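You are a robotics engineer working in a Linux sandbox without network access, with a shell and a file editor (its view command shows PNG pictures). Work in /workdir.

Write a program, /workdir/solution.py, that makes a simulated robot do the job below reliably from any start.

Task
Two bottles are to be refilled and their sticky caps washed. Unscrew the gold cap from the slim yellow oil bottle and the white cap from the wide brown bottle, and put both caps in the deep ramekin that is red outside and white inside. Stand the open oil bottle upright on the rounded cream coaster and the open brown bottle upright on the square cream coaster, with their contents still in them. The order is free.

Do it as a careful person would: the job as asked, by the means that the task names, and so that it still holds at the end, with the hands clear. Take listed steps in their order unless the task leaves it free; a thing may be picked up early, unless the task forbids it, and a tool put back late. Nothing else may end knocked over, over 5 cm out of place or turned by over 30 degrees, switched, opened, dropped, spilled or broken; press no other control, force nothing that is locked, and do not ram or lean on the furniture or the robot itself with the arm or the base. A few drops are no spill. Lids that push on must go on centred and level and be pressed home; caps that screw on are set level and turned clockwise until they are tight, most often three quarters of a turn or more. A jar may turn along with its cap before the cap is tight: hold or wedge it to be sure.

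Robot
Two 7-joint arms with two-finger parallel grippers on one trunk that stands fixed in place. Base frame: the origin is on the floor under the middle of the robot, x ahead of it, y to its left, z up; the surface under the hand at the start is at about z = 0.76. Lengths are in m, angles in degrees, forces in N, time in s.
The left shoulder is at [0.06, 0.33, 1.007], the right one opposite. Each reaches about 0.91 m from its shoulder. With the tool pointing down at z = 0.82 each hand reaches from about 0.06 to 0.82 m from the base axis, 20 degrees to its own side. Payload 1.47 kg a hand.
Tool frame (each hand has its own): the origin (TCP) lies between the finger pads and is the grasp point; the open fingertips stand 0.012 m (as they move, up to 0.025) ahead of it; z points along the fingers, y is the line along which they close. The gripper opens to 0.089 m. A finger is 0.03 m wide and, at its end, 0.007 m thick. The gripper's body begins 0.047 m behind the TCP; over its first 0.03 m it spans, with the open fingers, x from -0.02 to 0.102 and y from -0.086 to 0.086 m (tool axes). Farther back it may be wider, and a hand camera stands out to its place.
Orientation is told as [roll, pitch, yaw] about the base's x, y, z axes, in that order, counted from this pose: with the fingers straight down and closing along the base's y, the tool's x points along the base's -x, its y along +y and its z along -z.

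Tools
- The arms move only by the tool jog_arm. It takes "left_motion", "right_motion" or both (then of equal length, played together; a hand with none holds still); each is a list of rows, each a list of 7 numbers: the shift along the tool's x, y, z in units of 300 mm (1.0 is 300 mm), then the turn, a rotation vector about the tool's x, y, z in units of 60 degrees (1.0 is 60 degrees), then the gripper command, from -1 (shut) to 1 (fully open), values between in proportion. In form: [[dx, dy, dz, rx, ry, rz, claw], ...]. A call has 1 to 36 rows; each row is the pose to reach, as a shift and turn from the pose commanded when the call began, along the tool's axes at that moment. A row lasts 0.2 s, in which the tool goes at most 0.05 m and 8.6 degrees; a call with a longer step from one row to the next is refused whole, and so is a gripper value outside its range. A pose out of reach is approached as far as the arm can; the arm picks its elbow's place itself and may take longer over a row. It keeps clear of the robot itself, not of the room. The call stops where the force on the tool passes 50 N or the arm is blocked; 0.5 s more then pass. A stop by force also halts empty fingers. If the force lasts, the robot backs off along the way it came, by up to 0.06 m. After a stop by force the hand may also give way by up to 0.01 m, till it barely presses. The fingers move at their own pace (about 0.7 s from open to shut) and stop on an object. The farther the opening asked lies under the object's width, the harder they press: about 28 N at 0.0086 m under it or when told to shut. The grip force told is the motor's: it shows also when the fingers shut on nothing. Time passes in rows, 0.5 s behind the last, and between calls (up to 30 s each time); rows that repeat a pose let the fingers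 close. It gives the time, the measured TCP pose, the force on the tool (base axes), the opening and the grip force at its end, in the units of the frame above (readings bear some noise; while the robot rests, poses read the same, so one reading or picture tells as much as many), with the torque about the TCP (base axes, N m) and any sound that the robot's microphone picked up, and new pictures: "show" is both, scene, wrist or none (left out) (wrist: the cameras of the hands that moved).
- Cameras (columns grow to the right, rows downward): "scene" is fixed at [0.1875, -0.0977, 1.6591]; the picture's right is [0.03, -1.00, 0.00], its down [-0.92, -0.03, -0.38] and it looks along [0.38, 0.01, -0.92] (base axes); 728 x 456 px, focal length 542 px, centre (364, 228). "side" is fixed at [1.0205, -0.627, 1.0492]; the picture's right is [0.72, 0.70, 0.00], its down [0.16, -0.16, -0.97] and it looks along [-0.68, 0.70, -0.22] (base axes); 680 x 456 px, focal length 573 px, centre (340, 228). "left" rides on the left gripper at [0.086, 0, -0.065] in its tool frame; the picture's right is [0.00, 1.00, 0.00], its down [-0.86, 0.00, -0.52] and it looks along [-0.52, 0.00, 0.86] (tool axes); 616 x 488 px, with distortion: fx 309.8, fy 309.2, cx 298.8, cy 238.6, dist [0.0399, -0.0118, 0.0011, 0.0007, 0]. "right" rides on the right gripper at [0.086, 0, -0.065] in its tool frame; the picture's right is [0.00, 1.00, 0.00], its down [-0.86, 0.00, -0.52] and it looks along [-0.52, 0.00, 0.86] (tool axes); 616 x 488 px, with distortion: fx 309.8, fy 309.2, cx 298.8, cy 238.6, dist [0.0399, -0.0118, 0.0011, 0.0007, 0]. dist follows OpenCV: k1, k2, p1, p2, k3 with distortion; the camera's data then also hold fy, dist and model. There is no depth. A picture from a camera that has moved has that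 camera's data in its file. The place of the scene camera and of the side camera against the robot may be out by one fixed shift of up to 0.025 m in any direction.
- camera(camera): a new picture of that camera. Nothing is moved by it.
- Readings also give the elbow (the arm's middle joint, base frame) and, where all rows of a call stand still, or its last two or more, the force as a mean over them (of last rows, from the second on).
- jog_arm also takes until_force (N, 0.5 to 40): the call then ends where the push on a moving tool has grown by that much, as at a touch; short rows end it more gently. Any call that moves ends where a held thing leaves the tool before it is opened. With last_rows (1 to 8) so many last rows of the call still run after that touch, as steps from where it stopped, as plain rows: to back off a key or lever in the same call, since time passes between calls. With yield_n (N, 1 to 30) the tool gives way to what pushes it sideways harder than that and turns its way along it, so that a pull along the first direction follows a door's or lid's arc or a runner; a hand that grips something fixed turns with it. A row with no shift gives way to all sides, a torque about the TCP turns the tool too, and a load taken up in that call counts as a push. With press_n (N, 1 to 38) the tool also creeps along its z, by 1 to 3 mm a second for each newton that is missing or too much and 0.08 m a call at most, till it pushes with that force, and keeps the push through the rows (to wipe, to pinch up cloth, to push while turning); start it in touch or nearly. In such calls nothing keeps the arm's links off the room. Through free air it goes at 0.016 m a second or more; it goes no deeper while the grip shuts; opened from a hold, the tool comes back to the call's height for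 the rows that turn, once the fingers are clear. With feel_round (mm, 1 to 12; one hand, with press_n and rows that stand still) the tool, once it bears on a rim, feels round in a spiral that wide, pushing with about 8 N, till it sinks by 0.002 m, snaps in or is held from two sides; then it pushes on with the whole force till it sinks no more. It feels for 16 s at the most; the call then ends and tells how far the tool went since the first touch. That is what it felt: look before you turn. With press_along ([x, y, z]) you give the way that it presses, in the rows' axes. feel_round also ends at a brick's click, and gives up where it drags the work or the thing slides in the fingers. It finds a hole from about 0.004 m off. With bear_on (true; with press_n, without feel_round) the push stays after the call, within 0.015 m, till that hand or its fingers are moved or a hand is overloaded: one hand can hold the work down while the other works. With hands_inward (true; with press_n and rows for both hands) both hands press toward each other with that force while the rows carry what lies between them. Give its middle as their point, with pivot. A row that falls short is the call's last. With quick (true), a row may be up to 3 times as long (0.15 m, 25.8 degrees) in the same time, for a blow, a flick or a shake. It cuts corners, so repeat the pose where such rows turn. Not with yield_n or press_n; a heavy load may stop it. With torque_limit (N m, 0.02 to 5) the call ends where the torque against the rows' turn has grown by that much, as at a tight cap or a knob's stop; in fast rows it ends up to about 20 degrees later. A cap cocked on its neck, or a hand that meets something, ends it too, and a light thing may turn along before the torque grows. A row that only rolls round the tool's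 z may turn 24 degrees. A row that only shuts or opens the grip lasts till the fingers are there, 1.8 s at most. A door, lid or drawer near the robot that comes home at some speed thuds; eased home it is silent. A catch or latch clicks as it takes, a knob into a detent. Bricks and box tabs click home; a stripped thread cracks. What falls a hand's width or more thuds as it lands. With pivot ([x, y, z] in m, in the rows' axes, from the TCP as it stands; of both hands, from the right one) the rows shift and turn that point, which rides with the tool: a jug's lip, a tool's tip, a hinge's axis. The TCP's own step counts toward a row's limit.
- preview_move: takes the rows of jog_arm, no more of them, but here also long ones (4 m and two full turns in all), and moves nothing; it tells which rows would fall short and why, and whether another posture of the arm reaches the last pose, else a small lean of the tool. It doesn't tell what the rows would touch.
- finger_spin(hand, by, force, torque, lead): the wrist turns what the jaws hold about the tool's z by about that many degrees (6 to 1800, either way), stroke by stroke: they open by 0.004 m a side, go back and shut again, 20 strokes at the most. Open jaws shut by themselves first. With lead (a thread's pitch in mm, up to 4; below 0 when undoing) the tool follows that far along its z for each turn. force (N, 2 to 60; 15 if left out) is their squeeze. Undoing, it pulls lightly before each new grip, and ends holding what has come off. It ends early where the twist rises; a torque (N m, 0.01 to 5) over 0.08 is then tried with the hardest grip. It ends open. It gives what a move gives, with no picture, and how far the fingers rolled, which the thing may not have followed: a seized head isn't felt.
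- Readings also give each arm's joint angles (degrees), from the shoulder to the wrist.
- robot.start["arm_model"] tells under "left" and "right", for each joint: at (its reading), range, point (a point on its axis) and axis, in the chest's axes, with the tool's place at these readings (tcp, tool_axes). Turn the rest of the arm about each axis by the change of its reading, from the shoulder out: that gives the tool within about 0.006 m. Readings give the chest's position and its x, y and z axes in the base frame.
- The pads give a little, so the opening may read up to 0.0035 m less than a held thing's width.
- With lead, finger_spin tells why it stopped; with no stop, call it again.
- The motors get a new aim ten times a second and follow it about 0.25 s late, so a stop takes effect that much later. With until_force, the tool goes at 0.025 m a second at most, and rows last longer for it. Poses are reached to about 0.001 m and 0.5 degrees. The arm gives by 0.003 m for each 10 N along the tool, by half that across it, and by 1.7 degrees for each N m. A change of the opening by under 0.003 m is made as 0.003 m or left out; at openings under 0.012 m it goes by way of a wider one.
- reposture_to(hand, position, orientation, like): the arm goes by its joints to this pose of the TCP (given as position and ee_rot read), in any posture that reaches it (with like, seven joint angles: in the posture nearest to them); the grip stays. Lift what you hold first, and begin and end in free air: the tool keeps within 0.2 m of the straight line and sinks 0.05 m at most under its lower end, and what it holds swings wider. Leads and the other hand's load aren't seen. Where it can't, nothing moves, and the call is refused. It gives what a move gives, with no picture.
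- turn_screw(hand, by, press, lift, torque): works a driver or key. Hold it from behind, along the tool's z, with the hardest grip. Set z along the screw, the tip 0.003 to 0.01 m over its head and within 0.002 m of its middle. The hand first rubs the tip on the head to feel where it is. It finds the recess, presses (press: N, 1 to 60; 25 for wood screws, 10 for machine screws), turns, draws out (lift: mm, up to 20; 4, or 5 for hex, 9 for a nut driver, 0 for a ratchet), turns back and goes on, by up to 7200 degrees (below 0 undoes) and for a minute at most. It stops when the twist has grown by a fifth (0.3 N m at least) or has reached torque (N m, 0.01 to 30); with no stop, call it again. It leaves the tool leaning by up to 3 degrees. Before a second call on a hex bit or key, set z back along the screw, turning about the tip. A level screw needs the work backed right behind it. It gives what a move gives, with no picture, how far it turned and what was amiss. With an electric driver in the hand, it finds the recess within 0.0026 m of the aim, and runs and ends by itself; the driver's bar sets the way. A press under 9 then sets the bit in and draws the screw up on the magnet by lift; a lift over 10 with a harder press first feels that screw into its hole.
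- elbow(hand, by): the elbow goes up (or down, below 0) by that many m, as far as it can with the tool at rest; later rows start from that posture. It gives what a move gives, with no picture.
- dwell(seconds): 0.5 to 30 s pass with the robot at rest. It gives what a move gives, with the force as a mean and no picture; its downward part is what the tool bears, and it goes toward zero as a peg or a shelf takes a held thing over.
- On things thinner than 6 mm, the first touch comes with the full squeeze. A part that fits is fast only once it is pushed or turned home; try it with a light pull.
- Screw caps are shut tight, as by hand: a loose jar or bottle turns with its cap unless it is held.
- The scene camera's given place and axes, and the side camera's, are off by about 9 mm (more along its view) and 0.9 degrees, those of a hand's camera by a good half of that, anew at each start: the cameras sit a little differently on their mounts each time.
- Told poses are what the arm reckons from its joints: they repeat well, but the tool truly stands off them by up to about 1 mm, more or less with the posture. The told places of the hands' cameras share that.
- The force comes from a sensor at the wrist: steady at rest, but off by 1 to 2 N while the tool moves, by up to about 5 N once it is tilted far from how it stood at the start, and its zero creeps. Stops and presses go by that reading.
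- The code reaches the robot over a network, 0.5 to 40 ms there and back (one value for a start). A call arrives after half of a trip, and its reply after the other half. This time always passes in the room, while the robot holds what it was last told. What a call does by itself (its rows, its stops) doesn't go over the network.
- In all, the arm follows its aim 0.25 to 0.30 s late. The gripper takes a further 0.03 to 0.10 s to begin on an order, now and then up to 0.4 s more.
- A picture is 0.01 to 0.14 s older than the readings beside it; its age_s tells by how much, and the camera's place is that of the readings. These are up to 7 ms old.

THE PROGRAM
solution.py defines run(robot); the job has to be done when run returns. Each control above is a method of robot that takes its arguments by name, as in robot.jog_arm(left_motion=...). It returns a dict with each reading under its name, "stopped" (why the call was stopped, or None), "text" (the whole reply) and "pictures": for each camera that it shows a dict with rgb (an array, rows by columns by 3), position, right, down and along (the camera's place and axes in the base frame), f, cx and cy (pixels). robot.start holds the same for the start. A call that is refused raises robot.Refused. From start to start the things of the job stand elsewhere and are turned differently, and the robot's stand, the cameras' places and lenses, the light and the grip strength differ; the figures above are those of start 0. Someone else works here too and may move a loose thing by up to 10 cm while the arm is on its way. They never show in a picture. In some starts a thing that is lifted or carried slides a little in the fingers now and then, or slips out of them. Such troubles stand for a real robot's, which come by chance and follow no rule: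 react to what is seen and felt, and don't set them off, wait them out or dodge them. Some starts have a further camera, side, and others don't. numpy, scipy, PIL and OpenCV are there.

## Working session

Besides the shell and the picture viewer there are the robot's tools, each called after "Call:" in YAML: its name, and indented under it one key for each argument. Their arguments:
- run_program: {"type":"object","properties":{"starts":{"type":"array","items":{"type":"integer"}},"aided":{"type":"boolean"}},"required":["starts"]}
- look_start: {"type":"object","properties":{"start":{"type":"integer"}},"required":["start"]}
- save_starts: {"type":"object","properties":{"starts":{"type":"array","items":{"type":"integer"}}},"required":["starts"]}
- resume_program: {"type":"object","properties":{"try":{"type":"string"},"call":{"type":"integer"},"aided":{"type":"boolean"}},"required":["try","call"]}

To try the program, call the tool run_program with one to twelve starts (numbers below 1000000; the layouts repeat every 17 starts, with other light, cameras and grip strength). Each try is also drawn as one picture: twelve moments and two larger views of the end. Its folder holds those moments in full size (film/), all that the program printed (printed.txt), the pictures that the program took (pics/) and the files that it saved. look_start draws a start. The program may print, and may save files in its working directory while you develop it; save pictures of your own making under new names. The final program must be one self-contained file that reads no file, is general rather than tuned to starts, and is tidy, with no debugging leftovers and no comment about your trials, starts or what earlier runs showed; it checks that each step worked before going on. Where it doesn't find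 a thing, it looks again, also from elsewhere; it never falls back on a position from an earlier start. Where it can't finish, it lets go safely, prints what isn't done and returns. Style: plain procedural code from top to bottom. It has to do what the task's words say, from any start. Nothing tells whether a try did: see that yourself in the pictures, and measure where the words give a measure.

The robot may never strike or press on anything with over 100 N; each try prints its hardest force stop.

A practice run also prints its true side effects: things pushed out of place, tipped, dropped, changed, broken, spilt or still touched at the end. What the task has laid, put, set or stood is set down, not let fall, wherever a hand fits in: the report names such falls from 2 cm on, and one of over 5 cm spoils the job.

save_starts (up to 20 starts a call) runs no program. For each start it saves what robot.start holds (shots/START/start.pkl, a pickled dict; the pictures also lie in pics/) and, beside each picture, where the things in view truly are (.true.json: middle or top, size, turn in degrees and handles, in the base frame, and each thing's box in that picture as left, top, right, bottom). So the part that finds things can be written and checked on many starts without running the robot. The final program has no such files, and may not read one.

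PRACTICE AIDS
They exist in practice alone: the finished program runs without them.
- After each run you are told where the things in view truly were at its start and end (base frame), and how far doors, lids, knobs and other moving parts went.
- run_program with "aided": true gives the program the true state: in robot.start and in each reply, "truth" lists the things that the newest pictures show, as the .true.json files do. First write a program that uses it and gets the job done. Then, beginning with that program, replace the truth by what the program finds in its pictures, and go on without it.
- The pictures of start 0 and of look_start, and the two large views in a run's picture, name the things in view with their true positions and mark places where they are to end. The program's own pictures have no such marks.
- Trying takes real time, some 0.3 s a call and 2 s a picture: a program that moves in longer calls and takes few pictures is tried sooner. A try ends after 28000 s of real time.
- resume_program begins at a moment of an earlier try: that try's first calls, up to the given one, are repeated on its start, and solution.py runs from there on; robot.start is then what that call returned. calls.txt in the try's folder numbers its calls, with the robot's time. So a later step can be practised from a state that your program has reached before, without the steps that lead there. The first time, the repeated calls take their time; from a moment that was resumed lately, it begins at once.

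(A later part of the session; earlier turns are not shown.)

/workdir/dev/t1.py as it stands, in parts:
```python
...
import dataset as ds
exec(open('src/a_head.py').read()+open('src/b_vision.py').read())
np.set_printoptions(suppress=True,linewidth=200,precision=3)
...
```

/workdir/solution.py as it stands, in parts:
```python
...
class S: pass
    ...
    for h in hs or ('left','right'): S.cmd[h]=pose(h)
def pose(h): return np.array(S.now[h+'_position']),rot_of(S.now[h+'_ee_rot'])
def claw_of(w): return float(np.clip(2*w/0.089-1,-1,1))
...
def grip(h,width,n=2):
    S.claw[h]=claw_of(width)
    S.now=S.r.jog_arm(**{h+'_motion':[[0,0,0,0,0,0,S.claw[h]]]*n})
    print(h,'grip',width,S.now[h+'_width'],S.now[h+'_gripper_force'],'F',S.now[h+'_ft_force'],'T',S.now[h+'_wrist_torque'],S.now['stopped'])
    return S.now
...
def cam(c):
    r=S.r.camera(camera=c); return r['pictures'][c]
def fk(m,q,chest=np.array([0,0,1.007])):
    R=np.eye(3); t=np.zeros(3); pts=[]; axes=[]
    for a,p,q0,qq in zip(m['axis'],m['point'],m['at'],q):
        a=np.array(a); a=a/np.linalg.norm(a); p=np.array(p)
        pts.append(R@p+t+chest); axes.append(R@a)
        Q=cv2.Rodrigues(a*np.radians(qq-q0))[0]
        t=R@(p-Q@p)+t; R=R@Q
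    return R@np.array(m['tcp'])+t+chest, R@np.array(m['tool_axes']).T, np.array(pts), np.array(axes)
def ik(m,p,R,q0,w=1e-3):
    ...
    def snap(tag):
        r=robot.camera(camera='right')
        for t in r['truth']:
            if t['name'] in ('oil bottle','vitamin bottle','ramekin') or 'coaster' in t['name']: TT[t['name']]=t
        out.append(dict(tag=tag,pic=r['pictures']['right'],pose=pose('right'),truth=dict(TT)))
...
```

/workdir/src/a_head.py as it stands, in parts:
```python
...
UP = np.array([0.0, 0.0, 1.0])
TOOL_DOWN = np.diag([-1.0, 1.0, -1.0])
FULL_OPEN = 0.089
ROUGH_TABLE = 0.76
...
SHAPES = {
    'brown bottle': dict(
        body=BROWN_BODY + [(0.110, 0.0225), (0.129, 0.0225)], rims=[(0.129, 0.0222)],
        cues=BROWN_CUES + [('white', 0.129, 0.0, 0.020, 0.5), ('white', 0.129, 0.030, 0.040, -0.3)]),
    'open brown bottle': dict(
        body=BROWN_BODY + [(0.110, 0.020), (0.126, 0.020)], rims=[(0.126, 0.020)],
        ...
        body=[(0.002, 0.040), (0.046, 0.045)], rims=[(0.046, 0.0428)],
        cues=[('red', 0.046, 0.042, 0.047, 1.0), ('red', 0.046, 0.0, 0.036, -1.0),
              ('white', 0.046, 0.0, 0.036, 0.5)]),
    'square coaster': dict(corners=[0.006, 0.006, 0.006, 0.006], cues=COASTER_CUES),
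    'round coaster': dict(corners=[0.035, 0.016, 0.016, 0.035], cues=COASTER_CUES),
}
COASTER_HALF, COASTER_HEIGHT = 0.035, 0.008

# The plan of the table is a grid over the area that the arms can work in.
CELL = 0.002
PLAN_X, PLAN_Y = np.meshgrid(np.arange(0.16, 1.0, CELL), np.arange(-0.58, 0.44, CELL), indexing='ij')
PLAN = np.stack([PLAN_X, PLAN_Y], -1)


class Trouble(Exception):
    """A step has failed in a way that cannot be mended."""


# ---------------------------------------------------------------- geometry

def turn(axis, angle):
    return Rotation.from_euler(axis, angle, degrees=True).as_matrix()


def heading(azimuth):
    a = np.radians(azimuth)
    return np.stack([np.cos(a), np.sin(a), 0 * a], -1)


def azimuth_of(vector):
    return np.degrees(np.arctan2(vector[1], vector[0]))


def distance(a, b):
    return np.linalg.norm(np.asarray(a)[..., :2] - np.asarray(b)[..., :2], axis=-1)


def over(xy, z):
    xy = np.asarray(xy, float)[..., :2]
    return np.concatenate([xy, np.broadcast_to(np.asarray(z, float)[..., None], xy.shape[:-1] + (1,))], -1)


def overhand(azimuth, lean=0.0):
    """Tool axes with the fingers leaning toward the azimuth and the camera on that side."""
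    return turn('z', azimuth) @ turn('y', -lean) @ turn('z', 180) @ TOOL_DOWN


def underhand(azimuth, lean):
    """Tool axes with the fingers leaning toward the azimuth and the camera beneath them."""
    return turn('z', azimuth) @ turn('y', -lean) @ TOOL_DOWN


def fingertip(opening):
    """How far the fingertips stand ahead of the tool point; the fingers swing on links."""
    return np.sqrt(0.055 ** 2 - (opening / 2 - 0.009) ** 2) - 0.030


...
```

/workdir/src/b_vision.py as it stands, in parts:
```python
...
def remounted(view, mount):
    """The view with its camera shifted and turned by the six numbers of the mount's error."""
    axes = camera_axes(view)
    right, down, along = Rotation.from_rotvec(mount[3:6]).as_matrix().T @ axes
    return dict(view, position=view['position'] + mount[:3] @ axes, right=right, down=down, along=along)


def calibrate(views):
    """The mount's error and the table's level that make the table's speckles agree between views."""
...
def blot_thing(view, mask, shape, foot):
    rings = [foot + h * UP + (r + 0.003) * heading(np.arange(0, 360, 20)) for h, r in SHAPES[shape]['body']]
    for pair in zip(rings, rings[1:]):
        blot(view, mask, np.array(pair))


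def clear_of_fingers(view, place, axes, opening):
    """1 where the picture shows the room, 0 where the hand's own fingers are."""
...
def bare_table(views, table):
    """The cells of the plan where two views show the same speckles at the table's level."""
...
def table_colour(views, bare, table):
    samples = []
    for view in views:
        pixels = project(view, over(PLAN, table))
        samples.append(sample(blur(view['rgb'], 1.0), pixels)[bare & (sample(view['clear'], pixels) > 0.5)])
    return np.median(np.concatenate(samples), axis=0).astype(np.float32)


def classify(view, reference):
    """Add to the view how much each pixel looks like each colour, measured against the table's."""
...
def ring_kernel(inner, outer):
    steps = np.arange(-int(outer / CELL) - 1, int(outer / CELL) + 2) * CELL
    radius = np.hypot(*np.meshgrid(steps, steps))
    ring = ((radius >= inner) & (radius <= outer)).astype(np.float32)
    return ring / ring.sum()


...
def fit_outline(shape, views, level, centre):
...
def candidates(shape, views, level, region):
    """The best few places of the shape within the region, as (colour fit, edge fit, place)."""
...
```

View /workdir/view/a.png

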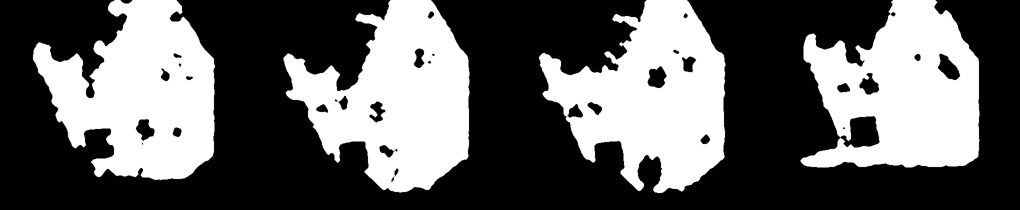

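```bash
cd /workdir; python3 - <<'E'
s=open('src/a_head.py').read()
s=s.replace("""        cues=[('red', 0.046, 0.042, 0.047, 1.0), ('red', 0.046, 0.0, 0.036, -1.0),
              ('white', 0.046, 0.0, 0.036, 0.5)]),""","""        cues=[('red', 0.046, 0.042, 0.047, 1.5), ('red', 0.046, 0.0, 0.036, -1.5),
              ('white', 0.046, 0.0, 0.036, 0.4), ('white', 0.046, 0.052, 0.062, -0.4)]),""")
s=s.replace("""COASTER_HALF, COASTER_HEIGHT = 0.035, 0.008
""","""COASTER_HALF, COASTER_HEIGHT = 0.035, 0.008
RAMEKIN_FLOOR, RAMEKIN_HEIGHT = 0.0075, 0.046
CAPS = {'brown bottle': 'white cap', 'oil bottle': 'gold cap'}
CAP_HEIGHT = {'white cap': 0.019, 'gold cap': 0.016}
CAP_WIDTH = {'white cap': 0.045, 'gold cap': 0.024}
COASTERS = {'brown bottle': 'square coaster', 'oil bottle': 'round coaster'}
THREAD_LEAD = 0.0035
UNKNOWN_HEIGHT = 0.09

# The left hand steadies a bottle leaning this far, which leaves its camera just clear of the table.
HOLD_LEAN, HOLD_HEIGHT = 60.0, 0.060
# The right hand swings this far to each side without meeting the left.
STROKE = 40.0
# The left hand as balls (x, y, z, radius) in its tool frame.
HAND_BALLS = np.array([(0.088, 0, -0.078, 0.022), (0.055, 0, -0.105, 0.015), (0, 0, -0.13, 0.05),
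                       (0, 0, -0.19, 0.045), (0, 0, -0.25, 0.05)]
                      + [(0, side * y, z, r) for side in (-1, 1)
                         for y, z, r in ((0.05, -0.005, 0.02), (0.072, -0.055, 0.02), (0.025, -0.08, 0.035))])
LEFT_REST = np.array([0.33, 0.42, 1.12])
LEFT_REST_POSTURE = [10, -40, -10, 122, -8, 95, -160]
RIGHT_POSTURE = [0, 0, 0, 110, 0, 55, 0]
# Where the right hand looks from to take in the whole table: x, y, h, azimuth, lean.
SURVEY = [(0.43, -0.30, 0.31, 0, 12), (0.66, -0.30, 0.31, -15, 31), (0.70, -0.08, 0.31, 15, 20),
          (0.58, 0.08, 0.31, 50, 25), (0.40, 0.02, 0.31, 100, 15), (0.53, -0.10, 0.36, 20, 3),
          (0.42, -0.17, 0.31, -50, 25)]
""")
open('src/a_head.py','w').write(s)
E
cat > src/c_motion.py <<'E'

# ---------------------------------------------------------------- moving

def measured(job, hand):
    axes = Rotation.from_euler('xyz', job.now[hand + '_ee_rot'], degrees=True).as_matrix() @ TOOL_DOWN
    return np.array(job.now[hand + '_position']), axes


def opening_of(job, hand):
    return job.now[hand + '_width']


def claw(opening):
    return float(np.clip(2 * opening / FULL_OPEN - 1, -1, 1))


def move(job, hand, place, axes=None, step=0.04, twist=8.0, opening=None, **options):
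    """Go straight to the pose.  True if the hand got there, False if something stopped it."""
    axes = job.aim[hand][1] if axes is None else axes
    if opening is not None:
        job.claw[hand] = claw(opening)
    while True:
        start, frame = job.aim[hand]
        shift = frame.T @ (place - start)
        spin = Rotation.from_matrix(frame.T @ axes).as_rotvec(degrees=True)
        count = int(np.ceil(max(np.linalg.norm(shift) / step, np.linalg.norm(spin) / twist, 1)))
        shares = np.arange(1, min(count, 36) + 1) / count
        rows = [[*(share * shift / 0.3).tolist(), *(share * spin / 60).tolist(), job.claw[hand]] for share in shares]
        job.now = job.robot.jog_arm(**{hand + '_motion': rows}, **options)
        goal = start + frame @ shift * shares[-1]
        job.aim[hand] = goal, frame @ Rotation.from_rotvec(spin * shares[-1], degrees=True).as_matrix()
        if job.now['stopped'] or np.linalg.norm(measured(job, hand)[0] - goal) > 0.008:
            job.aim[hand] = measured(job, hand)
            return False
        if count <= 36:
            return True


def travel(job, hand, place, axes=None, **options):
    """A move through free air, which has to arrive."""
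    if not move(job, hand, place, axes, **options):
        raise Trouble(f"the {hand} hand did not get to {np.round(place, 2)}: {job.now['stopped'] or 'out of reach'}")


def set_fingers(job, hand, opening):
    job.claw[hand] = claw(opening)
    job.now = job.robot.jog_arm(**{hand + '_motion': [[0, 0, 0, 0, 0, 0, job.claw[hand]]] * 3})


def grips(job, hand, width):
    return abs(opening_of(job, hand) + 0.001 - width) < 0.005 and job.now[hand + '_gripper_force'] > 4


def reposture(job, hand, place, axes, posture):
    angles = Rotation.from_matrix(axes @ TOOL_DOWN).as_euler('xyz', degrees=True)
    job.now = job.robot.reposture_to(hand=hand, position=np.asarray(place, float).tolist(),
                                     orientation=angles.tolist(), like=np.asarray(posture, float).tolist())
    job.aim[hand] = measured(job, hand)
    if job.now['stopped']:
        raise Trouble(f"the {hand} arm was stopped while changing its posture: {job.now['stopped']}")


def shoulder(job, hand):
    return np.array(job.arms[hand]['point'][0]) + job.chest


def forward(job, hand, angles):
    """The tool's place and axes, and each joint's place and axis, at these joint angles."""
    arm = job.arms[hand]
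    frame, offset, joints, axes = np.eye(3), job.chest, [], []
    for point, axis, rest, angle in zip(np.array(arm['point']), np.array(arm['axis']), arm['at'], angles):
        joints.append(frame @ point + offset)
        axes.append(frame @ axis)
        swing = cv2.Rodrigues(axis * np.radians(angle - rest))[0]
        frame, offset = frame @ swing, offset + frame @ (point - swing @ point)
    return frame @ arm['tcp'] + offset, frame @ np.array(arm['tool_axes']).T, np.array(joints), np.array(axes)


def posture_for(job, hand, place, axes, seed):
    """Joint angles near the seed that reach the pose well inside the joints' ranges, or None."""
    low, high = np.array(job.arms[hand]['range']).T + [[10], [-10]]
    low[3] = 35
    angles = np.array(seed, float)
    for _ in range(40):
        tool, frame, joints, joint_axes = forward(job, hand, angles)
        error = np.r_[place - tool, 0.3 * Rotation.from_matrix(axes @ frame.T).as_rotvec()]
        if np.linalg.norm(error) < 0.001:
            return angles
        jacobian = np.vstack([np.cross(joint_axes, tool - joints).T, 0.3 * joint_axes.T])
        change = np.degrees(jacobian.T @ np.linalg.solve(jacobian @ jacobian.T + 3e-4 * np.eye(6), error))
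        angles = np.clip(angles + change / max(1, np.abs(change).max() / 15), low, high)
    return None


def outward(job, xy):
    return azimuth_of(over(xy, 0.0) - shoulder(job, 'right'))


def lean_for(job, place):
    """The least outward lean of the right hand with which its arm is not stretched at this place."""
    base = shoulder(job, 'right')
    for lean in np.arange(0.0, 56.0):
        frame = overhand(outward(job, place), lean)
        wrist = place - 0.247 * frame[:, 2] - 0.076 * frame[:, 0]
        if np.linalg.norm(wrist - base) < 0.615:
            break
    return lean


def hover(job, xy, h, lean=0.0, **options):
    """Bring the right hand over a spot, rising before it crosses the table and sinking after."""
    place = over(xy, job.table + h)
    axes = overhand(outward(job, xy), max(lean, lean_for(job, place)))
    start = job.aim['right'][0]
    crossing = job.table + 0.19
    if distance(start, place) > 0.03 and start[2] < crossing - 0.005:
        rise(job, crossing)
    if distance(start, place) > 0.03 and place[2] < crossing:
        travel(job, 'right', over(xy, crossing), overhand(outward(job, xy), max(lean, lean_for(job, over(xy, crossing)))),
               **options)
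    travel(job, 'right', place, axes, **options)


def rise(job, z):
    """Draw the right hand back along its fingers up to the level z."""
    start, frame = job.aim['right']
    travel(job, 'right', start + frame[:, 2] * (z - start[2]) / frame[2, 2], step=0.025)


# ---------------------------------------------------------------- looking

def shape_of(job, name):
    return 'open ' + name if name in job.opened else name


def level_of(job, name, xy):
    """The level that a thing at xy stands on."""
    raised = name in COASTERS and any(distance(xy, job.places[c]) < 0.03 for c in COASTERS.values() if c in job.places)
    return job.table + COASTER_HEIGHT * raised


def raw_view(job):
    view = dict(job.robot.camera(camera='right')['pictures']['right'])
    view['clear'] = clear_of_fingers(view, *measured(job, 'right'), opening_of(job, 'right'))
    return view


def take_view(job):
    view = classify(remounted(raw_view(job), job.mount), job.reference)
    if job.held:
        shape, foot = job.held
        place, axes = measured(job, 'right')
        blot_thing(view, view['clear'], shape, place + axes @ foot)
    return view


def without_others(job, views, name):
    """The views with the other standing things blotted out."""
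    masked = [dict(view, clear=view['clear'].copy()) for view in views]
    for other, xy in job.places.items():
        if other != name and 'body' in SHAPES[other]:
            for view in masked:
                blot_thing(view, view['clear'], shape_of(job, other), over(xy, level_of(job, other, xy)))
    return masked


def find(job, name, views, near=None, within=0.14):
    """Look for a thing in the views and note its place.  True if it is found."""
    shape = shape_of(job, name)
    region = job.tabletop if near is None else job.tabletop & (distance(PLAN, near) < within)
    level = job.table if near is None else level_of(job, name, near)
    if name in COASTERS.values():
        views = without_others(job, views, name)
    for colours, edges, xy in sorted(candidates(shape, views, level, region), key=lambda c: -c[0] - 2 * c[1]):
        if level_of(job, name, xy) != level:
            xy, edges = fit_outline(shape, views, level_of(job, name, xy), xy)
        if colours + 2 * edges < 1.15 or edges < 0.2:
            continue
        if name in COASTERS.values():
            square, rounded = (fit_outline(s, views, level, xy)[1] for s in ('square coaster', 'round coaster'))
            if (square > 0.85 * rounded) != (name == 'square coaster'):
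                continue
        job.places[name] = xy
        return True
    return False


def survey_views(job, snap):
    views = []
    if job.aim['right'][0][2] < job.table + 0.19:
        rise(job, job.table + 0.19)
    for x, y, h, azimuth, lean in SURVEY:
        travel(job, 'right', np.array([x, y, job.table + h]), overhand(azimuth, lean), step=0.048)
        views.append(snap(job))
    return views


def look_around(job, xy):
    """Views of a spot from above and from both sides, one at a time."""
    for offset, h in ((0.0, 0.24), (0.07, 0.29), (-0.07, 0.29)):
        spot = over(xy, 0.0) + offset * heading(outward(job, xy) + 90) - 0.02 * heading(outward(job, xy))
        hover(job, spot, h, lean=15)
        yield take_view(job)


def locate(job, name):
    """Find a thing afresh: around its last place, and failing that all over the table."""
    if name in job.places:
        for view in look_around(job, job.places[name]):
            if find(job, name, [view], job.places[name]):
                return job.places[name]
    views = survey_views(job, take_view)
    if not find(job, name, views) and not any(find(job, name, [view]) for view in views):
        raise Trouble(f'the {name} cannot be found standing on the table')
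    return job.places[name]


def survey(job):
    """Calibrate the right hand's camera, map the bare table and find the five things."""
    reposture(job, 'left', LEFT_REST, underhand(25, 0), LEFT_REST_POSTURE)
    x, y, h, azimuth, lean = SURVEY[0]
    reposture(job, 'right', [x, y, job.table + h], overhand(azimuth, lean), RIGHT_POSTURE)
    views = survey_views(job, raw_view)
    job.mount, job.table = calibrate(views)
    views = [remounted(view, job.mount) for view in views]
    bare = bare_table(views, job.table)
    job.reference = table_colour(views, bare, job.table)
    job.tabletop = ndimage.distance_transform_edt(~bare) * CELL < 0.07
    views = [classify(view, job.reference) for view in views]
    for name in ('ramekin', *COASTERS, *COASTERS.values()):
        if not find(job, name, views) and not any(find(job, name, [view]) for view in views):
            locate(job, name)
        bare |= distance(PLAN, job.places[name]) < size_of(name)[0] + 0.004
    specks, count = ndimage.label(~bare)
    bare |= (np.bincount(specks.ravel()) * CELL ** 2 < 0.0003)[specks]
    job.bare = ndimage.distance_transform_edt(bare) * CELL > 0.006


# ---------------------------------------------------------------- planning

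def size_of(shape):
    """Radius and height."""
    if 'corners' in SHAPES[shape]:
        return COASTER_HALF * np.sqrt(2), COASTER_HEIGHT
    heights, radii = np.array(SHAPES[shape]['body']).T
    return radii.max(), heights.max()


def terrain(job, moving):
    """How high things stand in each cell of the plan, leaving out the one that is being handled."""
    heights = np.where(job.bare, 0, UNKNOWN_HEIGHT).astype(np.float32)
    for name, xy in job.places.items():
        if name != moving:
            radius, height = size_of(name)
            cells = distance(PLAN, xy) < radius + (0.015 if name in COASTERS else 0)
            heights[cells] = np.maximum(heights[cells], height + level_of(job, name, xy) - job.table)
    return heights


def widened(heights, radius):
    return cv2.dilate(heights, (ring_kernel(0, radius) > 0).astype(np.uint8))


def height_at(heights, xy):
    cell = np.round((np.asarray(xy)[..., :2] - PLAN[0, 0]) / CELL).astype(int)
    cell = np.clip(cell, 0, np.array(heights.shape) - 1)
    return heights[cell[..., 0], cell[..., 1]]


def route(job, name, start, goal):
    """A way for a bottle that stays as low as it can: its bend, and the height that it has to clear."""
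    radius = size_of(name)[0] + 0.010
    heights = terrain(job, name)
    for end in (start, goal):
        heights[(distance(PLAN, end) < radius + 0.006) & (heights > COASTER_HEIGHT + 0.001)] = 0
    heights = widened(heights, radius)
    bends = np.vstack([(start + goal) / 2, PLAN[::10, ::10][job.bare[::10, ::10]]])
    reach = distance(bends, shoulder(job, 'right'))
    furthest = max(distance(end, shoulder(job, 'right')) for end in (start, goal))
    bends = bends[(reach < max(furthest, 0.66) + 0.001) & (reach > 0.25)]
    shares = np.linspace(0, 1, 60)[:, None, None]
    way = np.concatenate([start + shares * (bends - start), bends + shares * (goal - bends)])
    highest = np.maximum(height_at(heights, way).max(0), COASTER_HEIGHT)
    best = np.argmin(distance(bends, start) + distance(bends, goal) + 8 * highest)
    return bends[best], float(highest[best])


def hold_poses(job, xy, azimuth):
    """Where the left hand enters, where it waits above the bottle and where it holds it, and its axes."""
    hold = over(xy, job.table + HOLD_HEIGHT) - 0.003 * heading(azimuth)
    home = heading(azimuth_of(shoulder(job, 'left') - hold))
    above = hold + 0.14 * UP - 0.02 * heading(azimuth)
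    return above + 0.13 * UP + 0.12 * home, above, hold, underhand(azimuth, HOLD_LEAN)


def links(job, hand, angles):
    joints = forward(job, hand, angles)[2][[0, 3, 5, 6]]
    return np.concatenate([np.linspace(a, b, 8) for a, b in zip(joints, joints[1:])])


def plan_hold(job, xy, clearances):
    """A direction from which the left hand can steady a bottle at xy, with its posture on entering; or None."""
    cap = over(xy, job.table + 0.15)
    if lean_for(job, cap) > 0 or distance(xy, shoulder(job, 'right')) < 0.25:
        return None
    straight = azimuth_of(cap - shoulder(job, 'left'))
    for offset in (25, -25, 35, -35, 15, -15, 45, -45, 55, -55):
        azimuth = straight + offset
        entry, above, hold, axes = hold_poses(job, xy, azimuth)
        blocked = False
        for ball, heights in zip(HAND_BALLS, clearances):
            centres = np.linspace(above, hold, 8) + axes @ ball[:3]
            room = np.maximum(centres[:, 2] - ball[3] - 0.01 - job.table, 0.001)
            blocked |= bool(np.any(height_at(heights, centres) > room))
        if blocked or outward(job, xy) - (azimuth - STROKE) > 155:
            continue
        side = -np.sign(offset)
        postures = [posture_for(job, 'left', hold, axes, [-straight, 45, 0, 90, 120 * side, 25, 50 * side])]
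        for place in (above, entry):
            if postures[-1] is not None:
                postures.append(posture_for(job, 'left', place, axes, postures[-1]))
        right = posture_for(job, 'right', cap, overhand(azimuth), RIGHT_POSTURE)
        if right is None or postures[-1] is None or min(posture[5] for posture in postures) < 10:
            continue
        left_links, right_links = links(job, 'left', postures[0]), links(job, 'right', right)
        if np.linalg.norm(left_links[:, None] - right_links, axis=-1).min() > 0.16 and left_links[15, 0] > 0.2:
            return azimuth, postures[-1]
    return None


def plan_station(job, name):
    """Where to open a bottle: on its coaster if both hands can work there, else on bare table close to it."""
    heights = terrain(job, name)
    clearances = [widened(heights, ball[3] + 0.012) for ball in HAND_BALLS]
    start, coaster = job.places[name], job.places[COASTERS[name]]
    free = widened(heights, size_of(name)[0] + 0.015)[::10, ::10] == 0
    spots = np.vstack([start, PLAN[::10, ::10][free]])
    costs = distance(spots, coaster) + np.r_[0, np.full(len(spots) - 1, 0.06)]
    if distance(start, coaster) > 0.008:
        spots, costs = np.vstack([coaster, spots]), np.r_[0, costs]
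    best = None
    for index in np.argsort(costs):
        if best and best[0] <= costs[index]:
            break
        hold = plan_hold(job, spots[index], clearances)
        if hold:
            cost = costs[index] + 4 * (route(job, name, spots[index], coaster)[1] - COASTER_HEIGHT)
            if not best or cost < best[0]:
                best = cost - 1e-6, spots[index], hold
    if not best:
        raise Trouble(f'there is no room for both hands to work on the {name}')
    return best[1:]

E
cat > src/d_job.py <<'E'

# ---------------------------------------------------------------- carrying

def grasp_place(xy, top, axes, width, depth):
    """The tool point at which the fingers reach this deep past the top of a thing this wide."""
    return over(xy, top - 0.008) + axes[:, 2] * (depth - 0.008 - fingertip(width))


def let_go(job, opening):
    set_fingers(job, 'right', opening)
    job.held = None


def pick_bottle(job, name, lean):
    """Grip a bottle by its top, where the last look finds it.  True if the hand has it."""
    shape = shape_of(job, name)
    height, radius = SHAPES[shape]['body'][-1]
    for _ in range(4):
        xy = job.places[name]
        foot = over(xy, level_of(job, name, xy))
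        axes = overhand(outward(job, xy), max(lean, lean_for(job, foot + (height + 0.04) * UP)))
        place = grasp_place(xy, foot[2] + height, axes, 2 * radius, 0.016)
        if job.aim['right'][0][2] < job.table + 0.18:
            rise(job, job.table + 0.19)
        travel(job, 'right', place - 0.065 * axes[:, 2], axes, opening=2 * radius + 0.028)
        if not find(job, name, [take_view(job)], xy):
            locate(job, name)
        elif distance(job.places[name], xy) < 0.008:
            break
    else:
        return False
    shift = over(job.places[name] - xy, 0.0)
    if move(job, 'right', place + shift, step=0.008, until_force=4):
        set_fingers(job, 'right', 0)
        if grips(job, 'right', 2 * radius):
            job.held = shape, axes.T @ (foot - place)
            return True
        let_go(job, 2 * radius + 0.028)
    rise(job, job.table + 0.19)
    return False


def bring(job, xy, z, **options):
    """Move the foot of the held thing to this point, upright.  False if the move was cut short."""
    axes = job.aim['right'][1]
    axes = turn('z', outward(job, xy) - azimuth_of(axes[:, 0])) @ axes
    return move(job, 'right', over(xy, z) - axes @ job.held[1], axes, **options)


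def held_foot(job):
    place, axes = measured(job, 'right')
    return place + axes @ job.held[1]


def carry_to(job, name, goal, width):
    """Take the held bottle low over the table to above the goal.  False if it leaves the fingers."""
    start = held_foot(job)[:2]
    bend, height = route(job, name, start, goal)
    z = max(job.table + height + 0.012, held_foot(job)[2])
    for xy, step in ((start, 0.008), (bend, 0.018), (goal, 0.018)):
        arrived = bring(job, xy, z, step=step, twist=5)
        if not grips(job, 'right', width):
            return False
        if not arrived:
            raise Trouble(f"the way of the {name} is blocked: {job.now['stopped'] or 'out of reach'}")
    return True


def lookout(job, name, coaster):
    """A spot beside the coaster from which the camera sees it past the held bottle."""
    heights = widened(terrain(job, name), size_of(name)[0] + 0.012)
    angles = np.arange(-100, 101, 20)
    spots = coaster - 0.085 * heading(outward(job, coaster) + angles)[:, :2]
    costs = (8 * np.maximum(height_at(heights, spots), COASTER_HEIGHT) + distance(spots, held_foot(job))
             + np.abs(angles) * 0.001 + (distance(spots, shoulder(job, 'right')) < 0.24))
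    return spots[np.argmin(costs)]


def carry_to_coaster(job, name, width):
    """Take the held bottle to above its coaster, seeing on the way that the coaster is still there."""
    coaster = COASTERS[name]
    for _ in range(3):
        expected = job.places[coaster]
        if not carry_to(job, name, lookout(job, name, expected), width):
            return False
        if not find(job, coaster, [take_view(job)], expected):
            return True
        if distance(job.places[coaster], expected) > 0.02:
            continue
        expected = job.places[coaster]
        if not carry_to(job, name, expected, width):
            return False
        if not find(job, coaster, [take_view(job)], expected) or distance(job.places[coaster], expected) < 0.012:
            job.places[coaster] = expected
            break
    return True


def set_down(job, level):
    """Lower the held thing until it touches.  How far above the level its foot then is, or None."""
    foot = held_foot(job)
    if foot[2] > level + 0.025:
        bring(job, foot[:2], level + 0.02, step=0.01, until_force=3)
    if bring(job, foot[:2], level - 0.014, step=0.002, until_force=2.5):
        return None
    return held_foot(job)[2] - level


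def move_bottle(job, name, goal):
    """Carry a bottle to a spot, or to its coaster if that is the goal, and stand it there."""
    width = 2 * SHAPES[shape_of(job, name)]['body'][-1][1]
    onto_coaster = distance(goal, job.places[COASTERS[name]]) < 0.001
    beyond = over(goal, job.table + 0.17) + 0.04 * onto_coaster * heading(outward(job, goal))
    if not pick_bottle(job, name, lean_for(job, beyond)):
        return
    del job.places[name]
    arrived = carry_to_coaster(job, name, width) if onto_coaster else carry_to(job, name, goal, width)
    xy = held_foot(job)[:2]
    if arrived:
        set_down(job, level_of(job, name, xy))
    job.places[name] = xy
    let_go(job, width + 0.028)
    rise(job, job.table + 0.21)


# ---------------------------------------------------------------- unscrewing

def watch(job, xy):
    """Put the right hand where it sees the spot and leaves the left hand room."""
    azimuth = -100.0
    travel(job, 'right', over(xy, job.table + 0.23) + 0.13 * heading(azimuth), overhand(azimuth))


def withdraw_left(job, xy, azimuth):
    entry, above, _, _ = hold_poses(job, xy, azimuth)
    set_fingers(job, 'left', FULL_OPEN)
    travel(job, 'left', above, step=0.015)
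    travel(job, 'left', entry)
    reposture(job, 'left', LEFT_REST, underhand(25, 0), LEFT_REST_POSTURE)


def steady(job, name, azimuth, posture):
    """Take hold of the standing bottle with the left hand.  If that fails the hand goes back to rest."""
    xy = job.places[name]
    watch(job, xy)
    entry, above, _, axes = hold_poses(job, xy, azimuth)
    reposture(job, 'left', entry, axes, posture)
    travel(job, 'left', above, axes, opening=FULL_OPEN)
    view = take_view(job)
    before = job.places['ramekin']
    find(job, 'ramekin', [view], before)
    if find(job, name, [view], xy) and max(distance(job.places[name], xy), distance(job.places['ramekin'], before)) < 0.01:
        if move(job, 'left', hold_poses(job, xy, azimuth)[2], step=0.01, until_force=5):
            set_fingers(job, 'left', 0)
            if grips(job, 'left', 2 * size_of(name)[0]):
                return True
    withdraw_left(job, xy, azimuth)
    return False


def unscrew(job, name, azimuth):
    """Turn the cap of the steadied bottle anticlockwise, stroke by stroke, until it lifts off."""
    cap = CAPS[name]
    width, depth = CAP_WIDTH[cap], CAP_HEIGHT[cap] - 0.003
    first, last = overhand(azimuth - STROKE), overhand(azimuth + STROKE)
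    xy = job.places[name]
    top = level_of(job, name, xy) + size_of(name)[1]
    place = grasp_place(xy, top, first, width, depth)
    travel(job, 'right', place + 0.075 * UP, overhand(azimuth), opening=width + 0.02)
    travel(job, 'right', place + 0.045 * UP, first)
    if find(job, name, [take_view(job)], xy, within=0.015):
        place = grasp_place(job.places[name], top, first, width, depth)
    if not move(job, 'right', place, step=0.006, opening=width + 0.012, until_force=4):
        return False
    for _ in range(16):
        set_fingers(job, 'right', 0)
        if not grips(job, 'right', width):
            break
        place = place + min(THREAD_LEAD * 2 * STROKE / 360, top + 0.005 - (place[2] - fingertip(width) + depth)) * UP
        if not move(job, 'right', place, last, twist=8):
            break
        if move(job, 'right', place + 0.02 * UP, step=0.003, until_force=4):
            if not grips(job, 'right', width):
                break
            job.held = cap, last.T @ ((depth - fingertip(width) - CAP_HEIGHT[cap]) * UP)
            job.opened.add(name)
            return True
        move(job, 'right', place, last, step=0.003)
        set_fingers(job, 'right', width + 0.012)
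        travel(job, 'right', place, first, twist=20)
    let_go(job, width + 0.012)
    return False


def open_bottle(job, name):
    """Leave the bottle standing open, its cap in the right hand and the left hand at rest."""
    for _ in range(8):
        locate(job, name)
        station, (azimuth, posture) = plan_station(job, name)
        if distance(station, job.places[name]) > 0.001:
            move_bottle(job, name, station)
        elif steady(job, name, azimuth, posture):
            unscrewed = unscrew(job, name, azimuth)
            rise(job, job.table + 0.2)
            watch(job, station)
            withdraw_left(job, station, azimuth)
            if unscrewed:
                return
    raise Trouble(f'the {CAPS[name]} does not come off')


# ---------------------------------------------------------------- the ramekin

def put_cap_in_ramekin(job, cap):
    """Set the held cap down in the middle of the ramekin, on the floor or on the cap that lies there."""
    width = CAP_WIDTH[cap]
    for _ in range(5):
        xy = job.places['ramekin']
        lean = lean_for(job, over(xy, job.table + 0.08))
        hover(job, xy - 0.03 * heading(outward(job, xy))[:2], 0.16, lean)
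        if not grips(job, 'right', width):
            raise Trouble(f'the {cap} was lost')
        if not find(job, 'ramekin', [take_view(job)], xy):
            locate(job, 'ramekin')
        elif distance(job.places['ramekin'], xy) < 0.01:
            break
    xy = job.places['ramekin']
    axes = overhand(outward(job, xy), lean)
    travel(job, 'right', over(xy, job.table + RAMEKIN_HEIGHT + 0.012) - axes @ job.held[1], axes, step=0.02)
    pile = sum(CAP_HEIGHT[other] for other in job.washed)
    set_down(job, job.table + RAMEKIN_FLOOR + pile)
    let_go(job, width + 0.004)
    travel(job, 'right', job.aim['right'][0] + 0.06 * UP, step=0.01)
    job.washed.add(cap)


# ---------------------------------------------------------------- the job

def stand_on_coaster(job, name):
    coaster = COASTERS[name]
    for _ in range(6):
        xy = locate(job, name)
        if distance(xy, job.places[coaster]) < 0.008:
            return
        locate(job, coaster)
        move_bottle(job, name, job.places[coaster])
    raise Trouble(f'the {name} does not get onto its coaster')


def run(robot):
    start = robot.start
    job = SimpleNamespace(robot=robot, now=start, arms=start['arm_model'], chest=np.array(start['chest position']),
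                          table=ROUGH_TABLE, claw={'left': 1.0, 'right': 1.0}, places={}, held=None,
                          opened=set(), washed=set())
    job.aim = {hand: measured(job, hand) for hand in ('left', 'right')}
    try:
        survey(job)
        for name in COASTERS:
            open_bottle(job, name)
            put_cap_in_ramekin(job, CAPS[name])
            stand_on_coaster(job, name)
        hover(job, np.array([0.4, -0.25]), 0.33)
    except (Trouble, robot.Refused) as trouble:
        print('Not done:', trouble)
E
python3 - <<'E'
s=open('/workdir/src/a_head.py').read()
s=s.replace("""    'square coaster': dict(""","""    'white cap': dict(
        body=[(0.0, 0.0225), (0.019, 0.0225)], rims=[(0.019, 0.0222)],
        cues=[('white', 0.019, 0.0, 0.020, 1.0), ('white', 0.019, 0.032, 0.042, -0.8)]),
    'gold cap': dict(
        body=[(0.0, 0.012), (0.016, 0.012)], rims=[(0.016, 0.0118)],
        cues=[('yellow', 0.010, 0.0, 0.011, 1.0), ('yellow', 0.010, 0.020, 0.030, -0.8)]),
    'square coaster': dict(""")
open('/workdir/src/a_head.py','w').write(s)
E
cat > dev/hooks.py <<'E'


# ======== development hooks (never part of the final program) ========
import pickle as _pk, time as _tm, traceback as _tb
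_LOG=open('log.txt','w'); _TR={}; _N=[0]; _J=[None]
_KEEP={'oil bottle':'oil bottle','vitamin bottle':'brown bottle','ramekin':'ramekin','round clay coaster':'round coaster','square clay coaster':'square coaster'}
def _log(*a): print(*a,file=_LOG,flush=True)
def _truth(r):
    for t in r.get('truth',[]) or []:
        n=_KEEP.get(t['name'])
        if t['name']=='lid': n='white cap' if max(t['size'])>0.035 else 'gold cap'
        if n:
            old=_TR.get(n); _TR[n]=t
            if old and (np.linalg.norm(np.subtract(old['centre'],t['centre']))>0.0025 or abs(old['tilt']-t['tilt'])>1): _log('      TRUTH',n,old['centre'],'->',t['centre'],'tilt',t['tilt'])
class _Spy:
    def __init__(s,r): s._r=r; s.start=r.start; s.Refused=r.Refused; _truth(r.start)
    def __getattr__(s,n):
        f=getattr(s._r,n)
        def g(**k):
            _N[0]+=1
            r=f(**k); h='left' if 'left_motion' in k or k.get('hand')=='left' else 'right'
            if 'clock' in r:
                _log('  #%d t=%.1f %s %s'%(_N[0],r['clock'],n,h),r[h+'_position'],r[h+'_ee_rot'],'w',r[h+'_width'],r[h+'_gripper_force'],'F',r[h+'_ft_force'],'Tz',r[h+'_wrist_torque'][2],'q',[int(a) for a in r[h+'_joint angles']],
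                  {a:b for a,b in k.items() if 'motion' not in a and n=='jog_arm'} or '',('STOP '+r['stopped'][:110]) if r['stopped'] else '',
                  {a:b for a,b in r.items() if not a.startswith(('left_','right_','chest','stopped')) and 'joints allow' not in a and a not in('text','truth','pictures','clock')} or '')
            else: _log('  #%d %s'%(_N[0],n),k.get('camera',''))
            _truth(r); return r
        return g
def _fmt(x):
    if isinstance(x,np.ndarray): return str(np.round(x,4).tolist()) if x.size<8 else '..'
    if isinstance(x,(tuple,list)): return '('+', '.join(_fmt(a) for a in x)+')' if len(x)<8 else '..'
    if isinstance(x,(dict,SimpleNamespace)): return '.'
    if isinstance(x,(float,np.floating)): return '%.4g'%x
    return str(x)
def _wrap(name):
    f=globals().get(name)
    if not f: return
    def g(*a,**k):
        if a and isinstance(a[0],SimpleNamespace): _J[0]=a[0]
        if name not in('find','candidates','route','calibrate'): _log('>',name,*[_fmt(x) for x in a[1:]])
        r=f(*a,**k)
        if name=='find':
            t=_TR.get(a[1]); e='' if not(r and t) else 'err %s'%np.round(1000*(a[0].places[a[1]]-t['centre'][:2]),1)
            _log('    find',a[1],len(a[2]),r,_fmt(a[0].places.get(a[1])),e)
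        elif name=='candidates': _log('    cand',a[0],' | '.join('%.2f %.2f %s'%(c[0],c[1],np.round(c[2],3)) for c in r))
        elif name=='route': _log('    route',_fmt(a[2]),_fmt(r),_fmt(a[3]))
        else: _log('<',name,_fmt(r))
        return r
    globals()[name]=g
for _n in 'survey calibrate find candidates route plan_station locate pick_bottle carry_to carry_to_coaster set_down move_bottle steady unscrew open_bottle put_cap_in_ramekin stand_on_coaster pick_cap search_cap stand_up check cap_lies_in_ramekin stands_on_coaster'.split(): _wrap(_n)
_raw=raw_view; _VIEWS=[]
def raw_view(job):
    v=_raw(job)
    _VIEWS.append(dict(n=_N[0],view={k:(x if k not in('rgb','clear') else None) for k,x in v.items()},jpg=cv2.imencode('.png',v['rgb'])[1],pose=measured(job,'right'),width=opening_of(job,'right'),truth=dict(_TR),held=job.held,opened=set(job.opened),places=dict(job.places)))
    return v
_run=run
def run(robot):
    t=_tm.time()
    try: _run(_Spy(robot))
    except Exception: _log(_tb.format_exc()); print(_tb.format_exc()[-700:])
    j=_J[0]
    _pk.dump(dict(views=_VIEWS,**{k:getattr(j,k,None) for k in('mount','table','reference','bare','tabletop','places','arms','chest')}),open('views.pkl','wb'))
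    _log('real time',_tm.time()-t,'cpu',_tm.process_time())
E
cat > build.sh <<'E'
#!/bin/bash
cd /workdir
if [ "$1" = final ]; then cat src/*.py > solution.py; else cat src/*.py dev/hooks.py > solution.py; fi
python3 -m py_compile solution.py && wc -l solution.py
E
chmod +x build.sh; ./build.sh
```

```text
1053 solution.py
```

Call:
run_program:
  starts: [0]
  aided: true

```text
start 0: the program ran to its end; ended at 305 s after 228 calls; force stops 0; side effects: amber bottle tipped; ramekin tipped; ramekin was pushed out of place; ramekin was dropped, not set down; picture: runs/006_start0/film.png
truly, at the start (base frame, m): oil bottle middle [0.621, 0.071, 0.816], turned -26.0 degrees; lid middle [0.621, 0.071, 0.868], turned -26.0 degrees; ramekin middle [0.494, -0.141, 0.783], turned -24.0 degrees; vitamin bottle middle [0.722, 0.059, 0.823], turned -96.0 degrees; lid middle [0.722, 0.059, 0.88], turned -96.0 degrees; round clay coaster middle [0.69, -0.223, 0.764], turned -30.0 degrees; square clay coaster middle [0.473, -0.269, 0.764], turned 164.0 degrees; used paper towel middle [0.394, 0.247, 0.765], its own corners [[0.346, 0.277, 0.763], [0.392, 0.19, 0.765], [0.442, 0.216, 0.763], [0.397, 0.304, 0.764]], 100% lying open; wheel speed dial middle [0.462, 0.331, 0.799], turned to 0.0 degrees (shut 0.0, open 180.0); used paper towel middle [0.384, 0.271, 0.77], its own corners [[0.34, 0.333, 0.769], [0.402, 0.195, 0.768], [0.429, 0.209, 0.771], [0.367, 0.347, 0.771]], 90% lying open; wheel head middle [0.458, 0.396, 0.841], turned -90.0 degrees; clear plastic film middle [0.438, 0.051, 0.773], its own corners [[0.354, 0.121, 0.76], [0.341, 0.001, 0.76], [0.522, -0.019, 0.76], [0.536, 0.098, 0.76]], 99% lying open; cardboard box middle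 [0.476, 0.336, 0.801], turned -71.0 degrees; clay mould tube middle [0.571, 0.245, 0.784], turned -90.0 degrees; clear parts tray middle [0.436, 0.045, 0.769], turned -90.0 degrees; splash pan middle [0.458, 0.396, 0.827], turned -79.0 degrees
truly, at the end (base frame, m): oil bottle middle [0.675, 0.136, 0.78], turned -41.0 degrees; lid middle [0.709, 0.175, 0.78], turned -41.0 degrees; ramekin middle [0.647, 0.06, 0.803], turned -32.0 degrees; vitamin bottle middle [0.473, -0.274, 0.831], turned -118.0 degrees; lid middle [0.65, 0.052, 0.789], turned 127.0 degrees; round clay coaster middle [0.69, -0.223, 0.764], turned -30.0 degrees; square clay coaster middle [0.473, -0.269, 0.764], turned 164.0 degrees; torn foil strip middle [0.644, 0.312, 0.832], turned -90.0 degrees; clay press cap middle [0.646, 0.333, 0.848], turned -71.0 degrees; label printer plug middle [0.787, 0.15, 0.772], turned -109.0 degrees; cable tag middle [0.761, 0.156, 0.76], turned -168.0 degrees; crumpled foil wrapper middle [0.72, 0.355, 0.865], its own corners [[0.664, 0.41, 0.855], [0.703, 0.286, 0.851], [0.768, 0.297, 0.861], [0.741, 0.426, 0.869]], 83% lying open; charging stand plug middle [0.796, 0.174, 0.772], turned -109.0 degrees; clay mould tube middle [0.571, 0.245, 0.784], turned -90.0 degrees; sticky note pad middle [0.801, 0.06, 0.784], turned -95.0 degrees; grey rag middle [0.821, 0.329, 0.87], its own corners [[0.768, 0.333, 0.862], [0.784, 0.293, 0.862], [0.875, 0.326, 0.877], [0.859, 0.367, 0.875]], 91% lying open
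truly, parts that move: wheel speed dial turns from 0 (shut) to 180 (open) degrees: 0 at the start, 0 to 0 on the way, 0 at the end; power station handle turns from 0 (shut) to 90 (open) degrees: 80 at the start, 80 to 80 on the way, 80 at the end
Not done: the gold cap does not come off
```

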